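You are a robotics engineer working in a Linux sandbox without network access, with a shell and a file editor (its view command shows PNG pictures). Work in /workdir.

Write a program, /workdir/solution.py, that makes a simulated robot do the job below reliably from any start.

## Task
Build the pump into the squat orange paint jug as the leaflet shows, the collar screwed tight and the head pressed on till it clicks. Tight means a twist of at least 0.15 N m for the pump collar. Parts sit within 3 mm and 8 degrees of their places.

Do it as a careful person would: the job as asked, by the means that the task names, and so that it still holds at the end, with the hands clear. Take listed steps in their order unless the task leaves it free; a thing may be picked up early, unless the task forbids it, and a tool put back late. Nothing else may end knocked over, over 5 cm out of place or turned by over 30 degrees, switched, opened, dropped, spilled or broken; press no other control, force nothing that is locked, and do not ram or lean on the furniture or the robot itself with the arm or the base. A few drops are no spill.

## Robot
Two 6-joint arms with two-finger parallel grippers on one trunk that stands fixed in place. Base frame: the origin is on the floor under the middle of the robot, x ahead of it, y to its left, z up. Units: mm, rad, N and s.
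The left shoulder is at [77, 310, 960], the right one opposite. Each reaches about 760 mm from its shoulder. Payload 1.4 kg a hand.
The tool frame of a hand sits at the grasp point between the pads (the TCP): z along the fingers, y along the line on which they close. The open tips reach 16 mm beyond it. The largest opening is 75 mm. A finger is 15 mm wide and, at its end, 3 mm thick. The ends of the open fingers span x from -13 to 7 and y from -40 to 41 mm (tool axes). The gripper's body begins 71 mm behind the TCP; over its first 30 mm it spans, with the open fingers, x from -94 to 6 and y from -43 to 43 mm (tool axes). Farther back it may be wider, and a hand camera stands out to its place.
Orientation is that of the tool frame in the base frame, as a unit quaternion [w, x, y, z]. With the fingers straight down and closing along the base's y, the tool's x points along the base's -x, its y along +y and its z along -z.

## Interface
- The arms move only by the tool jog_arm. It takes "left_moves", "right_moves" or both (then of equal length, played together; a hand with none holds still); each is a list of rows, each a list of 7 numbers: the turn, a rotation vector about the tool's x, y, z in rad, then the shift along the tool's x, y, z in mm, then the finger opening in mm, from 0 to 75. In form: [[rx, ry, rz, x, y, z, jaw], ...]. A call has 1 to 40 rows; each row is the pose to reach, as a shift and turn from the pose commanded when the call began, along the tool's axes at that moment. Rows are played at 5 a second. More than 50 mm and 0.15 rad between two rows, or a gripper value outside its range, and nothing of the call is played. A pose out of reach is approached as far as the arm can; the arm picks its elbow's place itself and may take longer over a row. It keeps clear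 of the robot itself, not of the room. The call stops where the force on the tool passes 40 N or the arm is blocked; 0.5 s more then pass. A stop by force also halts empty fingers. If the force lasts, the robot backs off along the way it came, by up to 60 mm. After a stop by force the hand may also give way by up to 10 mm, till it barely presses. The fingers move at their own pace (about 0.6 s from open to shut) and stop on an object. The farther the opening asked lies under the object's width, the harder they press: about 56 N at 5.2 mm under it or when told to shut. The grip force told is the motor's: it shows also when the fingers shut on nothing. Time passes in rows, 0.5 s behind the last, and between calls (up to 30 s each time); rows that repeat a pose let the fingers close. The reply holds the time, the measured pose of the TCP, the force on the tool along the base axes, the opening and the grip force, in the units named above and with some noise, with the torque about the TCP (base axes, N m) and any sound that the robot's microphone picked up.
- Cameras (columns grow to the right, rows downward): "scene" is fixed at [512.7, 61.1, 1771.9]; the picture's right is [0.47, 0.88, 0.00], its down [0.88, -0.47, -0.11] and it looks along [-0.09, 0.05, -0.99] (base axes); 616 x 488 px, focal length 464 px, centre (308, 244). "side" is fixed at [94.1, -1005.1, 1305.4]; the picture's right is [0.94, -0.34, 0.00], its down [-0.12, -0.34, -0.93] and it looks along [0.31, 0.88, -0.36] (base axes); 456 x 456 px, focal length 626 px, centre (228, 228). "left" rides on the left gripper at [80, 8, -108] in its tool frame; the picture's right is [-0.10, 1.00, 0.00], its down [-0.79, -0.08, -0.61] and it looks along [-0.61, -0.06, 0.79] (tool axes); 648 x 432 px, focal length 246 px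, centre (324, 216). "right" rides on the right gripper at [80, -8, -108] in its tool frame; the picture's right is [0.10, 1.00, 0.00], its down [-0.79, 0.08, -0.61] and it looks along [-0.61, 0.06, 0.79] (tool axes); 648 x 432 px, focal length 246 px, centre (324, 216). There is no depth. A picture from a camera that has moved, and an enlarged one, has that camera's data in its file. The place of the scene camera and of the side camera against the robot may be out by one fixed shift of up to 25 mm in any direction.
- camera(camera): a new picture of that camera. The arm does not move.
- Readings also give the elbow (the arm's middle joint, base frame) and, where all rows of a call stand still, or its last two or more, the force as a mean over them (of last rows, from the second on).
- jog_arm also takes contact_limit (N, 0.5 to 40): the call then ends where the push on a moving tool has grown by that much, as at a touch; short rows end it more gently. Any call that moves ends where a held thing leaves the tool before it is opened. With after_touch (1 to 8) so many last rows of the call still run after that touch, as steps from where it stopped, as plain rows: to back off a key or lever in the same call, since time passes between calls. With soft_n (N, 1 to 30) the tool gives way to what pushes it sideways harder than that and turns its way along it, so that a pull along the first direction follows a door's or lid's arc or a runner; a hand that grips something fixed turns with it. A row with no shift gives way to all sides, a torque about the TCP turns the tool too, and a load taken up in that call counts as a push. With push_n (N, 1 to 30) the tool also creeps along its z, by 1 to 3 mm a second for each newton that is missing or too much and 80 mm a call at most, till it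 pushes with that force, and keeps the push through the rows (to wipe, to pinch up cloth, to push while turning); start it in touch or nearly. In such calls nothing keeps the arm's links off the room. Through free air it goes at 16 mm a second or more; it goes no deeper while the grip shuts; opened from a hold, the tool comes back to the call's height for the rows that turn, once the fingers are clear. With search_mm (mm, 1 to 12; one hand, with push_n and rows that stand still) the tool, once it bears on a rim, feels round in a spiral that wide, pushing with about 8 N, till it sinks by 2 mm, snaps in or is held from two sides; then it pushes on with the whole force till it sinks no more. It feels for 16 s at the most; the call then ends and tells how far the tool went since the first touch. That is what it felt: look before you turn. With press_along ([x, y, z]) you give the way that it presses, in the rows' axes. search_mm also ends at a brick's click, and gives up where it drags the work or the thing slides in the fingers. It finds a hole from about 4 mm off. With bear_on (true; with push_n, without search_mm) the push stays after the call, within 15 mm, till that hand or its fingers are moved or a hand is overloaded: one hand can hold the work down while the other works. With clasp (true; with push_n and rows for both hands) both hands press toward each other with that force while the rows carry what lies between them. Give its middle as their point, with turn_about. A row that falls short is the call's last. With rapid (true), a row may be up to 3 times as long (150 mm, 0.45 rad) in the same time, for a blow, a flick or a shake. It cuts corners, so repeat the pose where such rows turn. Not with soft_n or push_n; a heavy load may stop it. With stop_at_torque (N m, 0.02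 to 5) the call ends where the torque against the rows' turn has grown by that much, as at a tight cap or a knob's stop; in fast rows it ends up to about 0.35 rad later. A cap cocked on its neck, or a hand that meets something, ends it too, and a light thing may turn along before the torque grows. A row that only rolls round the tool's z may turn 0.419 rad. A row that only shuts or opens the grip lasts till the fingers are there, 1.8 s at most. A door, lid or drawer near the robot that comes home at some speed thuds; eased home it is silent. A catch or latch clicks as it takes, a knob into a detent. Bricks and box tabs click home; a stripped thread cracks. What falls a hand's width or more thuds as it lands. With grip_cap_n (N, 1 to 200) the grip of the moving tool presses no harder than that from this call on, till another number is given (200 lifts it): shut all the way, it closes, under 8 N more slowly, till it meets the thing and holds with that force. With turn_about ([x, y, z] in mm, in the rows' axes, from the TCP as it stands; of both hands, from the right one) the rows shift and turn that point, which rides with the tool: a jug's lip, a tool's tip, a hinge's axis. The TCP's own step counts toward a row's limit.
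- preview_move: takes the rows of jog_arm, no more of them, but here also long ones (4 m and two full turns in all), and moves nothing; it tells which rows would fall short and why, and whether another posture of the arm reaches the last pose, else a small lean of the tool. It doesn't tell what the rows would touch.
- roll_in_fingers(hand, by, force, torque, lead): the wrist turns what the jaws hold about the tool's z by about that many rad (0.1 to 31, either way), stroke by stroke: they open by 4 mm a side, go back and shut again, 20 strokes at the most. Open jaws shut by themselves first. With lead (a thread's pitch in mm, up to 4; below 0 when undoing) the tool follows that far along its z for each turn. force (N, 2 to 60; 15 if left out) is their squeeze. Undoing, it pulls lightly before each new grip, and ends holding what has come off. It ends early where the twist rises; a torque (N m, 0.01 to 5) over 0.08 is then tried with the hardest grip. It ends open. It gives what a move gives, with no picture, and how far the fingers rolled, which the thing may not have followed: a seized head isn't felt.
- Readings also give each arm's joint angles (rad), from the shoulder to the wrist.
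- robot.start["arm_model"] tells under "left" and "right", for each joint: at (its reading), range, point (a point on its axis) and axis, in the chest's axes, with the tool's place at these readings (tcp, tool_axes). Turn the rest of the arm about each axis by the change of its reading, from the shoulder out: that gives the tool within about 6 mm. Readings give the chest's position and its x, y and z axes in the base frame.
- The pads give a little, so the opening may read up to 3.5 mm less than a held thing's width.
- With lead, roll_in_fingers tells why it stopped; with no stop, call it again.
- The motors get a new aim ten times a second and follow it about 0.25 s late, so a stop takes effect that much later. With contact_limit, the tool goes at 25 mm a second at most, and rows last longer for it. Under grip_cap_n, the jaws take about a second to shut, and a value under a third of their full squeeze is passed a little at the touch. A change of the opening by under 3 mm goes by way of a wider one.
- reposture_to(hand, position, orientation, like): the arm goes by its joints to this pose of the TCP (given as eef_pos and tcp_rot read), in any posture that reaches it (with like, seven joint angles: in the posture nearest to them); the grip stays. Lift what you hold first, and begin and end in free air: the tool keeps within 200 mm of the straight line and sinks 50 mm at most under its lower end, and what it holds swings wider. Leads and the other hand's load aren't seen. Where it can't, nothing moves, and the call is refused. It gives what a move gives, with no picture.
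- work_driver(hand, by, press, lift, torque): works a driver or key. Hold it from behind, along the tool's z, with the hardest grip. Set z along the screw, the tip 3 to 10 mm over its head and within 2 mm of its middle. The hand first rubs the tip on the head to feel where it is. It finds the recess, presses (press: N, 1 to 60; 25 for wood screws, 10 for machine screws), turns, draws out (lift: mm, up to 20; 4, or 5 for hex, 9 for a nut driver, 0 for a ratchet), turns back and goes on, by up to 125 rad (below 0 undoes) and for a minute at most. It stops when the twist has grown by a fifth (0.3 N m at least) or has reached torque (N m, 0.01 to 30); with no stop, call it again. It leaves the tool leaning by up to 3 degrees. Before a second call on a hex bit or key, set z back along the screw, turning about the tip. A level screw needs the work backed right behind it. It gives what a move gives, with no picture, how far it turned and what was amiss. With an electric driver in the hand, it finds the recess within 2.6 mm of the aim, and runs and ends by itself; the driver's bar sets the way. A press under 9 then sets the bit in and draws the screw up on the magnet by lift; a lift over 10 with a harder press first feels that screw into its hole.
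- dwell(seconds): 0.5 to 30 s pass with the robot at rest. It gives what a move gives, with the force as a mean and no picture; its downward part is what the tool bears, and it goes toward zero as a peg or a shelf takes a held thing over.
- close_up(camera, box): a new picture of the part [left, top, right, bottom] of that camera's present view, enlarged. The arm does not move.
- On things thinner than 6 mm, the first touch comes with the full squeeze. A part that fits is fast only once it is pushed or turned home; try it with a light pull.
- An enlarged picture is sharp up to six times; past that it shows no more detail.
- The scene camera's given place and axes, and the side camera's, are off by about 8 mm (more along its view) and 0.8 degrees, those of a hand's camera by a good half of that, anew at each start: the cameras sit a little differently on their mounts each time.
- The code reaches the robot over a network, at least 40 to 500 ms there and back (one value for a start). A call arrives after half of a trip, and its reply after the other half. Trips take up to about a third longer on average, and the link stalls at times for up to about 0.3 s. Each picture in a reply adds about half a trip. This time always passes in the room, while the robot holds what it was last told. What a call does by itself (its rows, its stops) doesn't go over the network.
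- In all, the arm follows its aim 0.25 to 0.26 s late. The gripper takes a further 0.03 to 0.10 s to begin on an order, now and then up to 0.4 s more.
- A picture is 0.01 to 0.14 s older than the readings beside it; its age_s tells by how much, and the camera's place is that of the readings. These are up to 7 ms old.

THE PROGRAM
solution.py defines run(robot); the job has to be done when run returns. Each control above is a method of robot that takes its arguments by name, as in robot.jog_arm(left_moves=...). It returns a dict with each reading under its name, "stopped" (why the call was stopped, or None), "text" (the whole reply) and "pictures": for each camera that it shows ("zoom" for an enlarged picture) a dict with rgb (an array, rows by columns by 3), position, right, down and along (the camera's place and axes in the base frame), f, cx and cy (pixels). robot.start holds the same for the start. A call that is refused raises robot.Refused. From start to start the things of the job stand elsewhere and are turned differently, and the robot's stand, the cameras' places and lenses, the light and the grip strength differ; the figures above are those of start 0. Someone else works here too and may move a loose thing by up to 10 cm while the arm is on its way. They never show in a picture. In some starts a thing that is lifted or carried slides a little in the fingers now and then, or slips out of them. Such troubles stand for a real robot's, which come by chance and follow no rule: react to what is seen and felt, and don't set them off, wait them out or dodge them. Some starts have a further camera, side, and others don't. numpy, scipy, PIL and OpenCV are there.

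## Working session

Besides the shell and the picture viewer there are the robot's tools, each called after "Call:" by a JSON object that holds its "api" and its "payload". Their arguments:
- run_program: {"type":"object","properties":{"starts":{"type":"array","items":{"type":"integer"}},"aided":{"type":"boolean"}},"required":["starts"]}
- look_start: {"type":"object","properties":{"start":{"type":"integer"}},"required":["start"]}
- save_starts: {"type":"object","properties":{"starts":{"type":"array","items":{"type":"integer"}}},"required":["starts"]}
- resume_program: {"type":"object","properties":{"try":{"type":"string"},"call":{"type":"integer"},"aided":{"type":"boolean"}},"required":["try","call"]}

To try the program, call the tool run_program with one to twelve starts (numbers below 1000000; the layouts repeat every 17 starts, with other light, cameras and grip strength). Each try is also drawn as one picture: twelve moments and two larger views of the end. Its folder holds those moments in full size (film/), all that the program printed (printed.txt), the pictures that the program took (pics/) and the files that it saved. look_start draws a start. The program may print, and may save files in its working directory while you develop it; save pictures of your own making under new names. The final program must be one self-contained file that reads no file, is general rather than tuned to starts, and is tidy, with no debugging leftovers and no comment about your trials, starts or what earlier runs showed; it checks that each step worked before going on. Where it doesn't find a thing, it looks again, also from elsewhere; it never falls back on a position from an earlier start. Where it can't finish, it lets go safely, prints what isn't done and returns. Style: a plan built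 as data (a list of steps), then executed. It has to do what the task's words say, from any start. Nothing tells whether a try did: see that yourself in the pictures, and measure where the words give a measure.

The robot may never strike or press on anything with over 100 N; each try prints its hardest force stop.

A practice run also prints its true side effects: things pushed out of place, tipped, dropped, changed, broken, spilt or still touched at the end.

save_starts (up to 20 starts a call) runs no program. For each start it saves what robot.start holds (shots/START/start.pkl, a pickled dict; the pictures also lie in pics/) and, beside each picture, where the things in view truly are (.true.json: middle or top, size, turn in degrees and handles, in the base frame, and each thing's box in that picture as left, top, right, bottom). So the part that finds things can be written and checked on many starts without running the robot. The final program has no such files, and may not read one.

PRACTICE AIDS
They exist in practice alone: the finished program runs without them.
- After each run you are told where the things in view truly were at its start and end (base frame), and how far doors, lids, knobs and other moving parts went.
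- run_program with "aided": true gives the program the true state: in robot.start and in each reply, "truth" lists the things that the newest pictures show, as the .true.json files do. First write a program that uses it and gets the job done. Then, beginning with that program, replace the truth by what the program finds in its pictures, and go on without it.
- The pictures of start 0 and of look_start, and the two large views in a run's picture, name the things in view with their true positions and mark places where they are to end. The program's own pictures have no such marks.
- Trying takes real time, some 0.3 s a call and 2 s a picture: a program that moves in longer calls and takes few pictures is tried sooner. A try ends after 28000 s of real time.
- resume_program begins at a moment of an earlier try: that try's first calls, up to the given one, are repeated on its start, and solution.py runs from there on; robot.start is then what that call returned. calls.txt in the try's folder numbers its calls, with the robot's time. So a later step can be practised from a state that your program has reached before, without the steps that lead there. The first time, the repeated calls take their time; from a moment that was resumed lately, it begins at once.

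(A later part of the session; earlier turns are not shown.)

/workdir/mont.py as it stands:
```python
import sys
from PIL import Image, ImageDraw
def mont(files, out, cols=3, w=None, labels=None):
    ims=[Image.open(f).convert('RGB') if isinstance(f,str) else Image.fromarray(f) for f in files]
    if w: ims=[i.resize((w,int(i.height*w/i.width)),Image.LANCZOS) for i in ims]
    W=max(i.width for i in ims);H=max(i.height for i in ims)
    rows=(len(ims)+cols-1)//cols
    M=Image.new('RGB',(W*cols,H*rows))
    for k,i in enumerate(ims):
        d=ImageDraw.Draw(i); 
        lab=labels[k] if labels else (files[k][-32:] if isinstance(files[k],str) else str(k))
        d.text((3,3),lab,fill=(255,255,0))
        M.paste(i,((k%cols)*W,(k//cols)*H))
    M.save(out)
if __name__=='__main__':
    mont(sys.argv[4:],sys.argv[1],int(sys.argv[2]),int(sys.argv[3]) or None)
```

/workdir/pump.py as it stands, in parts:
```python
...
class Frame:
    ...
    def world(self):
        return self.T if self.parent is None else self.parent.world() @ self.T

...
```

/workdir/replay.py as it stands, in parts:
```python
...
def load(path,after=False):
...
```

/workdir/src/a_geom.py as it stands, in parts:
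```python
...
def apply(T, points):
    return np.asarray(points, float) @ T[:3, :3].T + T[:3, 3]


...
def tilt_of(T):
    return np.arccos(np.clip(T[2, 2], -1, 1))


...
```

```bash
cd /workdir; echo "#### 1027"; awk '/===== 4/,0' runs/032_start1027/dev.log | grep "CATCH\|SINK\|bear" | cut -c1-150 | head -24; grep -B7 "rests" runs/032_start1027/dev.log | cut -c1-190 | tail -16; echo "#### 1025"; grep -B9 -m1 TROUBLE runs/032_start1025/dev.log | cut -c1-190;  echo "#### 1028"; grep -B6 -m1 TROUBLE runs/032_start1028/dev.log | cut -c1-190; echo "### 1024"; grep -B8 -m1 TROUBLE runs/032_start1024/dev.log | cut -c1-190; echo "### 1029"; grep -B10 -m1 TROUBLE runs/032_start1029/dev.log | cut -c1-190
```

```text
#### 1027
  #156 bear l 6 push 0 asked [  0.5  -0.7 -13.9] err [-0.3  0.5  2.3] F [ 0.5 -1.   0.9] T10 [ 0.5  0.8 -0.3] w 11.1
SINK piston 155.1 -14.0 -> 143.9 off 0.8 tilt 0.3
  #158 bear l 6 push 0 asked [ -0.4   0.1 -14. ] err [0.5 0.5 2.1] F [ 0.2 -1.2  1.2] T10 [ 0.1  0.3 -0.1] w 11.1
SINK piston 143.9 -14.0 -> 131.6 off 0.9 tilt 0.3
  #160 bear l 4 push 0 asked [-0.3 -1.  -5. ] err [-0.1  0.1  2.7] F [-0.6  0.4  1.1] T10 [ 0.2  0.4 -0.3] w 11.1
CATCH piston 131.6 -5.1 -> 129.6 off 0.5 tilt 0.5
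  #162 bear l 8 push 0 asked [ 0.  0. 26.] err [-0.4  0.8 -1.8] F [ 0.1 -0.4 -0.9] T10 [-0.2  0.1  0.3] w 11.1
  #174 bear l 6 push 0 asked [  0.1  -0.8 -14. ] err [ 1.2 -0.7  6.7] F [-0.4 -0.5  1.7] T10 [ 0.   1.2 -0.2] w 11.1
SINK piston 155.0 -14.0 -> 148.2 off 1.3 tilt 0.4
  #176 bear l 6 push 0 asked [ -1.3   0.2 -14. ] err [ 1.7 -1.4 13.5] F [ 0.7 -1.1  2.3] T10 [0.5 0.6 0.1] w 11.1
CATCH piston 148.2 -14.0 -> 149.0 off 3.9 tilt 1.1
  #178 bear l 5 push 0 asked [ 0.   0.  10.8] err [ 0.2  0.7 -3. ] F [-0.5  0.1 -1.3] T10 [-0.1  0.   0.1] w 11.1
  #188 bear l 6 push 0 asked [  0.2  -1.1 -13.9] err [1.2 0.2 9.7] F [0.  0.  3.5] T10 [0.5 1.  0. ] w 11.1
CATCH piston 152.2 -14.0 -> 148.6 off 1.9 tilt 0.7
  #190 bear l 4 push 0 asked [0.  0.  7.5] err [ 0.1  0.4 -1.2] F [-1.1 -0.2 -0.8] T10 [-0.2 -0.3  0.3] w 11.1
  #195 bear l 6 push 0 asked [ -0.6  -1.3 -14. ] err [ 0.7 -0.2  9. ] F [-0.5  0.5  1.3] T10 [ 0.4  0.7 -0.5] w 11.1
CATCH piston 153.6 -14.0 -> 149.7 off 2.1 tilt 0.8
  #197 bear l 4 push 0 asked [0.  0.  6.2] err [0.9 0.2 0.1] F [-2.3  1.1 -1.3] T10 [ 0.2 -0.3 -0.1] w 11.1
  #226 bear l 6 push 0 asked [  0.3  -1.2 -14. ] err [0.7 0.5 6.1] F [-4.1  0.7  2.1] T10 [-0.1  0.5 -0.1] w 11.1
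SINK piston 155.2 -14.0 -> 148.1 off 0.9 tilt 0.5
  #228 bear l 6 push 0 asked [ -0.6  -0.  -14. ] err [0.6 0.4 5.8] F [0.3 0.9 0.8] T10 [ 0.5  0.6 -0.8] w 11.1
SINK piston 148.1 -14.0 -> 139.3 off 0.7 tilt 0.4
  #230 bear l 6 push 0 asked [ -0.7  -0.7 -12.8] err [0.3 0.4 4.5] F [ 0.2 -0.2  1.9] T10 [ 0.   0.5 -0.2] w 11.1
SINK piston 139.3 -12.8 -> 131.0 off 0.6 tilt 0.5
p182 #331 left f1473 0.7s dtool [-0.   0.1  0. ] held [-0.3  0.   0.2  0.  -0.1 -0. ] jug:169/0.81 barrel:296/0.96 piston:122/0.96 leftF:102/0.91 rightF:70/0.99
SINK piston 139.6 -13.1 -> 128.2 off 0.5 tilt 0.1
  #332 jaws r 25.8 -> 25.9 F [-1.1 -0.2  0.7] grip 0.0
  #333 drive r 9 asked [-0.  -0.  38.2] err [ 0.4  0.3 -1. ] F [ 1.   0.  -1.1] w 25.9 q3 1.2
p183 #334 left f1278 0.8s dtool [-0.1  0.   0.1] jug:86/0.88 barrel:244/0.96 piston:145/0.99 head:35/0.97 leftF:115/0.89
p184 #335 right f671 0.8s dtool [ 0.1 -0.3 -1.5] jug:114/0.73 barrel:239/0.96 piston:166/0.95 board:26/1.00 rightF:24/0.93 rightF:33/0.93
TROUBLE call 335 pic 185 Trouble('the piston rests -2.7 mm off its seat')
--
  #363 bear r 6 push 0 asked [ -0.1   0.4 -13.3] err [1.  0.  0.1] F [0. 1. 1.] T10 [0.2 0.5 0.1] w 10.8
p197 #364 left f1473 0.9s dtool [-0.6  0.1 -0.3] held [ 0.7  0.   0.6 -0.  -0.2  0. ] jug:194/0.83 barrel:316/0.96 piston:107/0.95 leftF:92/0.92 rightF:71/0.99
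SINK piston 139.8 -13.3 -> 125.7 off 0.8 tilt 0.1
  #365 jaws r 25.8 -> 25.7 F [-0.8 -0.2  1.2] grip 0.1
  #366 drive r 9 asked [-0.  -0.  38.2] err [-0.   0.   1.1] F [-0.7  0.3 -1.1] w 25.7 q3 1.2
p198 #367 left f1283 0.7s dtool [-0.   0.   0.3] jug:90/0.89 barrel:238/0.95 piston:145/0.99 head:28/0.97 leftF:104/0.91
p199 #368 right f663 0.7s dtool [ 0.4 -0.6 -1. ] jug:106/0.80 barrel:215/0.95 piston:166/0.95 board:27/1.00 rightF:23/0.95 rightF:33/0.92
TROUBLE call 368 pic 200 Trouble('the piston rests -2.7 mm off its seat')
#### 1025
STATE ring world [544.2 -95.3 895.3] in jug [  0.6  -0.1 153.7] tilt 0.3 yaw 20 truth None None None None jug None None
SAVED 8 at call 355
DONE 8 call 355 t 718.3 real 1562
===== 9 press the head on till it clicks
p149 #356 left f757 0.8s dtool [-0.1 -0.3  0.2] jug:102/1.00 piston:23/1.00 collar:232/0.98 ring:79/0.97 head:46/0.98 block:48/0.96
p150 #357 right f447 0.7s dtool [-0.1  0.1  0.3] jug:17/0.97 piston:73/0.98 collar:244/0.96 ring:87/0.97 board:29/1.00 rightF:61/0.98 rightF:70/0.97
p151 #358 scene f3036 0.6s dtool jug:23/0.34 collar:133/0.89
p152 #358 scene f3036 0.4s dtool jug:26/0.31 collar:133/0.89
p153 #358 scene f3036 0.4s dtool jug:27/0.30 collar:134/0.88
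TROUBLE call 358 pic 154 Lost('lost sight of the jug')
#### 1028
===== 9 press the head on till it clicks
p161 #362 left f743 0.8s dtool [-0.1 -0.2  0.1] jug:121/1.00 piston:7/1.00 collar:235/0.98 ring:75/0.96 head:148/0.98 block:115/0.99
p162 #363 right f469 0.8s dtool [-0.2 -0.7  0.5] jug:37/0.99 piston:73/0.99 collar:244/0.96 ring:87/0.96 board:292/0.98 rightF:39/1.00 rightF:48/0.98
p163 #364 scene f2889 0.6s dtool jug:63/0.60 board:88/0.86
p164 #364 scene f2889 0.5s dtool jug:63/0.57 board:88/0.88
p165 #364 scene f2889 0.5s dtool jug:46/0.35 board:88/0.87
TROUBLE call 364 pic 166 Lost('lost sight of the jug')
### 1024
p049 #113 left f1010 0.9s dtool [ 2.2  3.  -0.7] held [ 0.4 -0.2  0.3  0.2  0.  -0.3] jug:126/0.90 barrel:519/0.93 spring:227/0.84 leftF:41/0.91 leftF:31/0.86
  #115 settle l True calls 2 from [1.3 0.6 0.1] left [0.4 0.3 0.3] tol 0.7 2.0
p050 #116 right f1473 1.0s dtool [-0.   0.   0.1] held [-0.2  0.  -0.1  0.  -0.  -0. ] jug:184/0.96 barrel:340/0.94 spring:190/0.89 board:40/0.96 leftF:55/0.98 rightF:90/0.90
p051 #117 left f1010 1.0s dtool [0.6 0.5 0.1] held [ 0.3 -0.   0.1 -0.  -0.   0.1] jug:122/0.88 barrel:517/0.93 spring:229/0.82 leftF:44/0.95 leftF:34/0.85
  #118 bear l 6 push 0 asked [ -1.2  -0.4 -14.1] err [ 3.6 -1.1  8.7] F [ 2.1 -1.6  3.6] T10 [0.9 0.5 0.2] w 18.2
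p052 #119 right f1473 0.8s dtool [-0.1 -0.  -0.2] held [-1.7  0.  -0.3 -0.1  1.4  0.1] jug:107/0.97 barrel:362/0.52 spring:187/0.84 leftF:96/0.97 rightF:114/0.92
p053 #119 right f1473 0.8s dtool [ 0.1 -0.8 -0.2] held [-1.7  0.   1.1 -0.4  1.8  0.4] jug:168/0.95 barrel:332/0.60 spring:194/0.82 leftF:95/0.98 rightF:114/0.92
p054 #119 right f1473 0.8s dtool [-0.7 -0.1 -1.4] held [-1.3  0.2  0.2 -2.2  1.2  2.7] jug:244/0.83 barrel:322/0.62 spring:185/0.86 leftF:94/0.99 rightF:114/0.92
TROUBLE call 119 pic 55 Lost('lost sight of the barrel')
### 1029
STATE piston world [558.1 -40.9 865.8] in jug [  0.3  -0.9 125.6] tilt 0.1 yaw -120 truth None None None None jug None None
SAVED 4 at call 147
DONE 4 call 147 t 374.6 real 714
===== 5 set the collar on the jug's neck
GRIP collar right lean 45 yaw 20
  #148 drive l 31 asked [-253.7  438.6    4. ] err [ 1.5 -0.5  1.6] F [1.7 1.1 0. ] w 26.0 q3 2.1
  #149 drive r 14 asked [ -35.1   30.5 -125.5] err [ 5.  -0.   3.2] F [-0.3 -0.8  1.2] w 75.2 q3 2.3
p073 #150 right f245 1.0s dtool [ 0.9 -0.6 -0.1] jug:89/0.94 barrel:37/0.89 piston:10/0.95 collar:165/0.28 head:94/0.94 board:237/0.96 block:102/0.96 rightF:64/1.00 rightF:67/0.96
p074 #150 right f245 0.8s dtool [ 0.5 -0.6 -0. ] jug:89/0.94 barrel:37/0.88 piston:10/0.95 collar:166/0.29 head:94/0.93 board:237/0.95 block:102/0.96 rightF:64/1.00 rightF:67/0.96
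p075 #150 right f245 0.7s dtool [ 0.6 -0.5 -0.3] jug:89/0.94 barrel:37/0.90 piston:10/0.95 collar:179/0.28 head:94/0.93 board:237/0.96 block:102/0.96 rightF:64/1.00 rightF:67/0.96
TROUBLE call 150 pic 76 Lost('lost sight of the collar')
```

```bash
cd /workdir; grep -A8 -m1 TROUBLE runs/032_start1029/dev.log | cut -c1-170; grep "SPOT collar" runs/032_start1029/dev.log; python3 mont.py v/m.jpg 3 480 runs/032_start1029/p073.jpg runs/032_start1025/p1{49,50,51}.jpg runs/032_start1024/p052.jpg runs/032_start1021/p0{77,87}.jpg runs/032_start1027/p19{8,9}.jpg
```

```text
TROUBLE call 150 pic 76 Lost('lost sight of the collar')
p076 #151 scene f657 0.4s dtool jug:47/1.01 barrel:63/0.92 piston:36/0.92 ring:38/0.94 head:64/0.93 board:219/0.92 block:78/0.94
p077 #152 scene f3932 0.6s dtool collar:457/0.28
p078 #153 scene f3866 0.8s dtool collar:293/0.25
p079 #154 scene f3913 1.0s dtool collar:61/0.49
SPOT collar scene False [ 435.7 -130.3  740.3] yaw 0 None
p080 #155 left f245 0.8s dtool [ 0.8  0.7 -1.1] jug:50/0.98 barrel:34/0.90 piston:8/0.96 collar:49/0.52 ring:32/0.89 head:15/0.93 board:156/0.96 block:16/0.95 leftF:66/0.
p081 #156 left f1473 0.9s dtool [ 1.2 -0.6 -1.7] collar:203/0.42 board:231/0.94 leftF:138/0.95 leftF:63/0.94
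p082 #157 left f1473 0.9s dtool [ 1.1 -0.4 -1.7] collar:172/0.37 board:197/0.95 leftF:150/0.94 leftF:56/0.96
SPOT collar scene True [ 429.1 -138.1  740.3] yaw 0 None
SPOT collar scene False [ 435.7 -130.3  740.3] yaw 0 None
SPOT collar left False [ 439.7 -131.7  740.1] yaw 0 None
SPOT collar right True [ 415.9 -186.5  739.9] yaw 0 None
```

View /workdir/v/m.jpg

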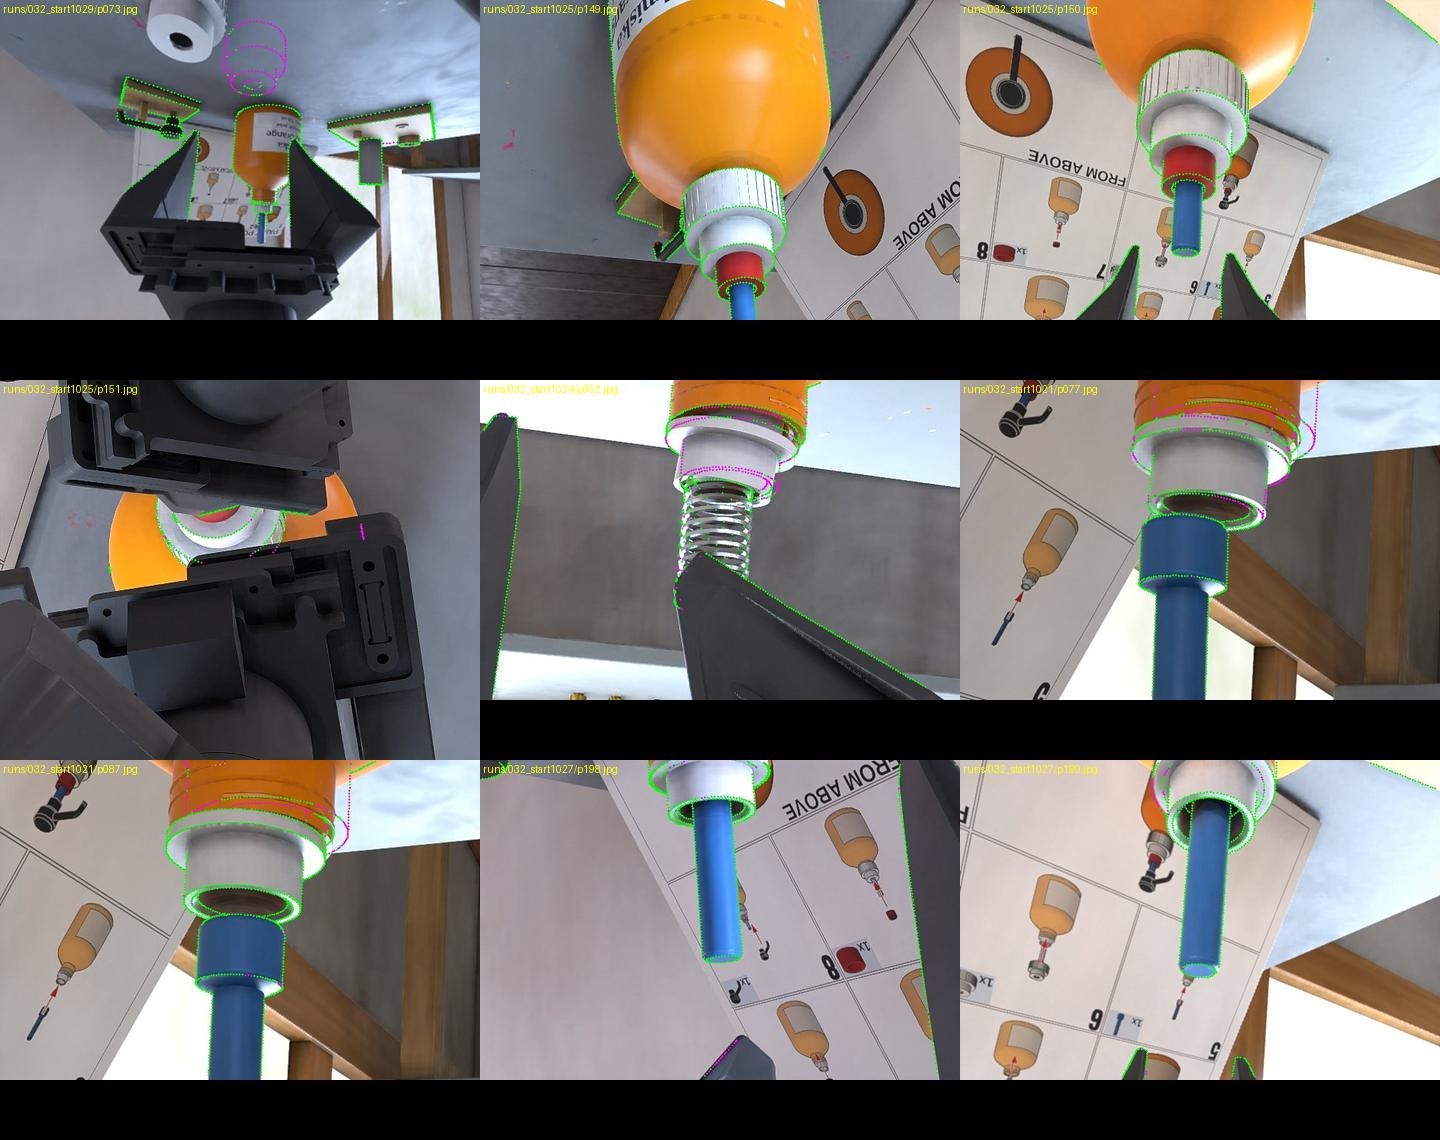

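```bash
cd /workdir; cat > t25.py <<'E'
from replay import *
for run,ps in (('032_start1026',['140','141','143']),('030_start1',['011','024','025','026','031','033']),('031_start101',['221','222','223','224'])):
    for p in ps:
        J,v,d=load('runs/%s/p%s.pkl'%(run,p),True)
        for a in J.arms:
            if a.held:
                G=inv(a.held.T); print(run,p,a.side,a.held.name,'lean %.1f'%np.degrees(np.arccos(-G[2,2])),'pad',apply(G,PAD),'true tilt',d['truth'].get(a.held.name,{}).get('tilt'),'believed %.0f'%np.degrees(tilt_of(a.held.world())))
a=J.arms[1]; print(a.points.round(0)); print(a.axes.round(2)); print(np.degrees(a.range).round(0))
E
python3 t25.py; grep -B8 -A3 "^p025" runs/030_start1/dev.log | cut -c1-180; grep -h GRIP runs/032_*/dev.log | awk '{print $2,$3,$5}' | sort | uniq -c | awk '{printf "%s:%s%s x%s  ",$2,substr($3,1,1),$4,$1}'
```

```text
032_start1026 140 right head lean 49.0 pad [-1.4 -1.6 23.8] true tilt None believed 1
032_start1026 141 right head lean 37.7 pad [-0.6 -0.2 24. ] true tilt None believed 11
032_start1026 143 right head lean 38.4 pad [-1.1 -0.7 24.4] true tilt None believed 11
030_start1 011 left barrel lean 64.8 pad [  0.   -0.1 135.4] true tilt 0 believed 1
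030_start1 024 left barrel lean 61.1 pad [  0.3   1.1 134.4] true tilt 13 believed 10
030_start1 025 left barrel lean 83.5 pad [  0.8   1.  141.5] true tilt 13 believed 13
030_start1 026 left barrel lean 86.1 pad [  1.3  -1.2 142.3] true tilt 13 believed 15
030_start1 031 left barrel lean 81.1 pad [  0.   -1.  138.4] true tilt 10 believed 10
030_start1 033 left barrel lean 81.3 pad [  0.4   1.6 135.8] true tilt 2 believed 0
031_start101 222 right head lean 44.2 pad [ 0.8  1.2 23.1] true tilt 1 believed 1
031_start101 223 right head lean 35.5 pad [-0.7 -0.8 24.8] true tilt 9 believed 9
031_start101 224 right head lean 34.7 pad [-0.   0.2 23.7] true tilt 9 believed 10
[[  60. -300.  919.]
 [  77. -290.  960.]
 [ 131. -259. 1216.]
 [ 349. -134. 1243.]
 [ 384. -114. 1169.]
 [ 350. -134. 1134.]]
[[ 0.   0.   1. ]
 [-0.5  0.9  0. ]
 [-0.5  0.9  0. ]
 [-0.5  0.9  0. ]
 [-0.9 -0.5 -0. ]
 [ 0.  -0.  -1. ]]
[[-148.  173.]
 [ -88.  118.]
 [   2.  175.]
 [ -88.   88.]
 [   2.  178.]
 [-118.  118.]]
p020 #37 left f835 0.7s dtool [-0.2 -0.2  0. ] held [-0.2 -0.  -0.  -0.  -0.1  0. ] jug:440/0.96 barrel:253/0.93
  #38 settle l True calls 1 from [-1.6 -1.9 -0.3] left [-0.3  0.2 -0.5] tol 0.7 2.5
p021 #39 right f1473 0.7s dtool [0.1 0.2 0. ] held [-0.  -0.  -0.1 -0.  -0.   0. ] jug:426/0.98 barrel:215/0.97
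p022 #40 left f835 0.7s dtool [-0.1 -0.2  0.2] held [ 0.  -0.   0.  -0.  -0.1 -0. ] jug:448/0.96 barrel:254/0.94
  #41 bear l 7 push 0 asked [  0.    0.4 -18. ] err [ 0.7  0.  -0.4] F [-0.9 -0.9  1.4] T10 [0.2 0.1 0.2] w 25.4
p023 #42 right f1309 0.8s dtool [-0.1 -0.1  0. ] held [-1.3  0.  -0.7  0.1  0.1 -0.2] barrel:371/0.98 leftF:38/0.89 leftF:155/0.90 rightF:116/0.90
  #43 bear l 12 push 0 asked [ -0.8  -0.4 -43.2] err [ 9.9 -7.5 38. ] F [-1.8  0.9  4.8] T10 [ 0.1  1.5 -0.4] w 25.4
p024 #44 right f1294 0.8s dtool [-0.2  0.2  0.1] held [-0.5 -0.   0.2 -0.3 -3.5  0.6] jug:107/0.39 barrel:373/0.42 leftF:37/0.84 leftF:154/0.88 rightF:156/0.95
p025 #44 right f1294 0.6s dtool [-0.1  0.1  0.2] held [ 6.6  0.6  1.2 -0.2 18.8  0.6] jug:24/1.00 barrel:371/0.57 leftF:39/0.84 leftF:156/0.87 rightF:156/0.95
p026 #44 right f1294 0.6s dtool [-0.1  0.1  0.2] held [ 7.4  1.2  3.1  1.1 21.4 -0.9] jug:22/1.00 barrel:380/0.43 leftF:39/0.83 leftF:157/0.88 rightF:156/0.95
TROUBLE call 44 pic 27 Lost('lost sight of the barrel')
  #45 bear l 20 push 0 asked [  0.   0. 100.] err [ 1.4  0.6 -4. ] F [ 0.4 -0.2 -2.8] T10 [ 0.  -0.5 -0.1] w 25.4
ball:l45 x4  ball:l50 x2  ball:r45 x4  ball:r50 x1  barrel:l55 x2  barrel:l60 x5  barrel:l65 x4  barrel:l70 x1  barrel:r55 x1  collar:r40 x2  collar:r45 x6  collar:r50 x2  head:r40 x1  head:r45 x6  head:r50 x1  head:r55 x1  piston:l50 x4  piston:l55 x4  piston:l60 x3  piston:r45 x3  ring:r40 x2  ring:r45 x5  ring:r50 x2  spring:l45 x2  spring:l50 x4  spring:l55 x2  spring:r45 x2  spring:r50 x1  
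```

```bash
cd /workdir && ls && wc -l src/*.py && cat build.py && cat dev.py && cat solution.py
```

```text
__pycache__
build.py
calib.py
cams.pkl
core.py
dev.py
dv.py
exp_parts.py
kerr_2.pkl
kin.py
mont.py
p.pkl
p2.pkl
pf.pkl
pics
pump.py
pump_031.py
pump_032.py
refit.py
replay.py
runs
shapes0.py
shots
slides.py
solution.py
src
src_old1
src_old2
start0
t1.py
t10.py
t11.py
t12.py
t13.py
t14.py
t15.py
t16.py
t17.py
t18.py
t19.py
t2.py
t20.py
t21.py
t22.py
t23.py
t24.py
t25.py
t3.py
t4.py
t5.py
t6.py
t7.py
t8.py
t9.py
v
  301 src/a_geom.py
   85 src/b_parts.py
  286 src/c_sight.py
  231 src/d_arm.py
  304 src/e_shop.py
  185 src/f_find.py
  541 src/g_job.py
 1933 total
import glob
open('/workdir/pump.py','w').write('\n\n'.join(open(f).read() for f in sorted(glob.glob('/workdir/src/*.py'))))
# development wrapper: logging, overlays, truth
import sys,pickle,time,os,traceback
sys.path.insert(0,'/workdir')
import pump
from pump import *
from PIL import Image
np.set_printoptions(precision=1,suppress=True,linewidth=170)
LOG=None
def log(*a):
    global LOG
    if LOG is None: LOG=open('dev.log','w')
    print(*a,file=LOG,flush=True)
def say(*a): log(*a); print(*a)
def overlay(B,view,frames):
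    im=np.clip(view.rgb*1.2,0,255).astype(np.uint8).copy()
    s=B.match(view,frames,1.0)
    if s is not None:
        _,met=B.weigh(s,np.zeros(len(s['owner'])),1.0)
        for (u,v),m in zip(s['pixels'],met):
            cv2.circle(im,(int(round(u)),int(round(v))),1,(0,255,0) if m>.4 else (255,0,255),-1)
    return im
def short(n): return n.split()[-1]
class Spy:
    def __init__(s,r): s.r=r; s.start=r.start; s.Refused=r.Refused; s.n=0; s.truth={}; s.note(r.start); s.t=0
    def note(s,rep):
        for t in rep.get('truth') or []: s.truth[short(t['name'])]=t
    def __getattr__(s,k):
        f=getattr(s.r,k)
        def g(**kw):
            rep=f(**kw); s.n+=1; s.note(rep); s.last=rep; s.t=rep.get('t',s.t)
            keys=('t:','left_','right_','chest','left joints','right joints')
            extra=[l for l in rep['text'].split('\n') if l and not l.startswith(keys)]
            if k not in('camera','close_up') and (extra or rep['stopped']): log('  #%d EVENT'%s.n,k,extra)
            return rep
        return g
class Dev(Job):
    npic=0; verbose=False
    def __init__(s,robot): s.seen={}; super().__init__(Spy(robot))
    def drive(s,arm,postures,**o):
        goal=arm.forward(postures[-1]); p0=arm.tool.point(); r=super().drive(arm,postures,**o)
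        log('  #%d drive'%s.robot.n,arm.side[0],len(postures),'asked',goal[:3,3]-p0,'err',arm.tool.point()-goal[:3,3],'F',arm.force,'w',arm.width,'q3 %.1f'%arm.q[2])
        return r
    def bear(s,arm,tools,pushes,*a,**o):
        goal=tools[-1]; p0=arm.tool.point(); r=super().bear(arm,tools,pushes,*a,**o)
        log('  #%d bear'%s.robot.n,arm.side[0],len(tools),'push %.0f'%np.max(pushes),'asked',goal[:3,3]-p0,'err',arm.tool.point()-goal[:3,3],'F',arm.force,'T10',arm.torque*10,'w',arm.width)
        return r
    def jaws(s,arm,opening,**o):
        super().jaws(arm,opening,**o); log('  #%d jaws'%s.robot.n,arm.side[0],opening,'->',arm.width,'F',arm.force,'grip',s.robot.last[arm.side+'_grip_force'])
    def slip(s,arm,step):
        q=arm.q; super().slip(arm,step)
        if s.verbose: log('     slip',step*1e3,'got',(arm.q-q)*1e3,'c,h',arm.friction.mean[:12]*1e3)
    def settle(s,arm,goal,level=1.0,height=2.0,point=PAD,**k):
        n=s.robot.n; m=apply(arm.tool.world(),point)-apply(goal,point); r=super().settle(arm,goal,level,height,point,**k)
        log('  #%d settle'%s.robot.n,arm.side[0],r,'calls',s.robot.n-n,'from',m,'left',apply(arm.tool.world(),point)-apply(goal,point),'tol %.1f'%level,height); return r
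    def pack(s):
        fr=s.belief.frames; c=s.belief.copy()
        return [(T,fr.index(p) if p else None,sh) for T,p,sh in c[0]],c[1].astype(np.float64)
    def take_in(s,view):
        t=time.process_time(); before=[x.tool.world() for x in s.arms]; c=s.pack(); hb=[x.held.T if x.held else None for x in s.arms]
        rep=super().take_in(view); s.check_truth()
        frames=[f for f in s.belief.frames if f.present() and f.solids]
        name='p%03d'%s.npic; s.npic+=1
        Image.fromarray(overlay(s.belief,view,frames)).save(name+'.jpg',quality=85)
        ok,png=cv2.imencode('.jpg',view.rgb.astype(np.uint8),[cv2.IMWRITE_JPEG_QUALITY,97,cv2.IMWRITE_JPEG_SAMPLING_FACTOR,cv2.IMWRITE_JPEG_SAMPLING_FACTOR_444])
        pickle.dump(dict(jpg=png,f=view.f,centre=view.centre,cam=view.camera.name,copy=c,after=s.pack(),truth=dict(s.robot.truth)),open(name+'.pkl','wb'))
        held=['held %s'%(twist_of(inv(pose(PAD))@x.held.T@inv(b)@pose(PAD))*[1,1,1,57,57,57]) for x,b in zip(s.arms,hb) if x.held]
        log(name,'#%d'%s.robot.n,view.camera.name,'f%d'%view.f,'%.1fs'%(time.process_time()-t),'dtool',*[(x.tool.world()[:3,3]-b[:3,3]) for x,b in zip(s.arms,before) if x.side==view.camera.name],*held,' '.join('%s:%d/%.2f'%(k.name.replace(' finger','F'),n,sh) for k,(n,sh) in rep.items() if n>5))
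        return rep
    def spot(s,thing,tones):
        r=super().spot(thing,tones); log('SPOT',thing.name,tones.view.camera.name,r,thing.point(),'yaw %.0f'%np.degrees(yaw_of(thing.world())),s.robot.truth.get(thing.name,{}).get('centre')); return r
    def find_label(s,arm):
        r=super().find_label(arm); log('LABEL %.1f'%np.degrees(r),'sd %.2f'%np.degrees(s.belief.cover[s.label.slot,s.label.slot][5,5]**.5),s.robot.truth.get('jug',{}).get('yaw')); return r
    def choose_grip(s,part):
        arm,grip=super().choose_grip(part); T=s.things[part.name].world()@grip
        log('GRIP',part.name,arm.side,'lean %.0f yaw %.0f'%(np.degrees(np.arccos(-grip[2,2])),np.degrees(np.arctan2(T[1,2],T[0,2])))); return arm,grip
    def choose_stroke(s,part,angle):
        arm,grip,a=super().choose_stroke(part,angle); T=s.things[part.name].world()@grip
        log('STROKE',part.name,arm.side,'lean %.0f yaw %.0f asked %.0f gets %.0f'%(np.degrees(np.arccos(-grip[2,2])),np.degrees(np.arctan2(T[1,2],T[0,2])),np.degrees(angle),np.degrees(a))); return arm,grip,a
    def sink(s,part,arm,spin,depth):
        z=s.height_in_jug(arm.held); r=super().sink(part,arm,spin,depth); log('SINK' if r else 'CATCH',part.name,'%.1f -%.1f -> %.1f off %.1f tilt %.1f'%(z,depth,s.height_in_jug(arm.held),s.off_centre(part,part.gates[-1]),np.degrees(tilt_of(arm.held.world())))); return r
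    def note(s,twist,slip): log('PULL Tz %.2f slip %.1f'%(twist,slip))
    def troubled(s,e): say('TROUBLE call',s.robot.n,'pic',s.npic,repr(e)[:200])
    def check_truth(s):
        for k,t in s.robot.truth.items():
            c=np.array(t.get('centre',[0,0,0]),float); o=s.seen.get(k)
            if o is not None and np.linalg.norm(c-o)>12 and not (k in s.things and s.things[k].parent in [a.tool for a in s.arms]): log('  TRUTH moved',k,o,'->',c,'tilt',t.get('tilt'))
            s.seen[k]=c
    def state(s,name):
        th=s.things[name]; M=inv(s.things['jug'].world())@th.world(); t=s.robot.truth.get(name,{})
        log('STATE',name,'world',th.point(),'in jug',M[:3,3],'tilt %.1f yaw %.0f'%(np.degrees(tilt_of(M)),np.degrees(yaw_of(th.world()))),'truth',t.get('centre'),t.get('tilt'),t.get('foot_top_z'),t.get('yaw'),'jug',s.robot.truth.get('jug',{}).get('centre'),s.robot.truth.get('jug',{}).get('yaw'))
    def save(s,tag):
        r=s.robot; s.robot=None; pickle.dump((s,r.n,r.start),open('state_%s.pkl'%tag,'wb')); s.robot=r; log('SAVED',tag,'at call',r.n)
    @staticmethod
    def load(path,robot):
        s,n,start=pickle.load(open('/workdir/runs/'+path,'rb')); s.robot=Spy(robot); s.robot.n=n; s.robot.start=start; s.robot.note(start); s.robot.note(robot.start); s.npic=0
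        for f in s.things.values(): f.solids=list(SHAPES[f.name])
        return s
def go(J,first=0,last=99):
    t0=time.time()
    for k,(title,step,*args) in list(enumerate(PLAN))[first:last+1]:
        log('=====',k,title)
        if J.attempt(step,*args):
            say('GAVE UP at',title); return
        if args: J.state(args[0].name)
        J.save(str(k)); log('DONE',k,'call',J.robot.n,'t',J.robot.t,'real %.0f'%(time.time()-t0))
    say('finished: calls',J.robot.n,'t',J.robot.t,'real %.0f'%(time.time()-t0))
import sys; sys.path.insert(0,'/workdir')
from dev import *
def run(robot):
    J=Dev(robot); go(J)
```

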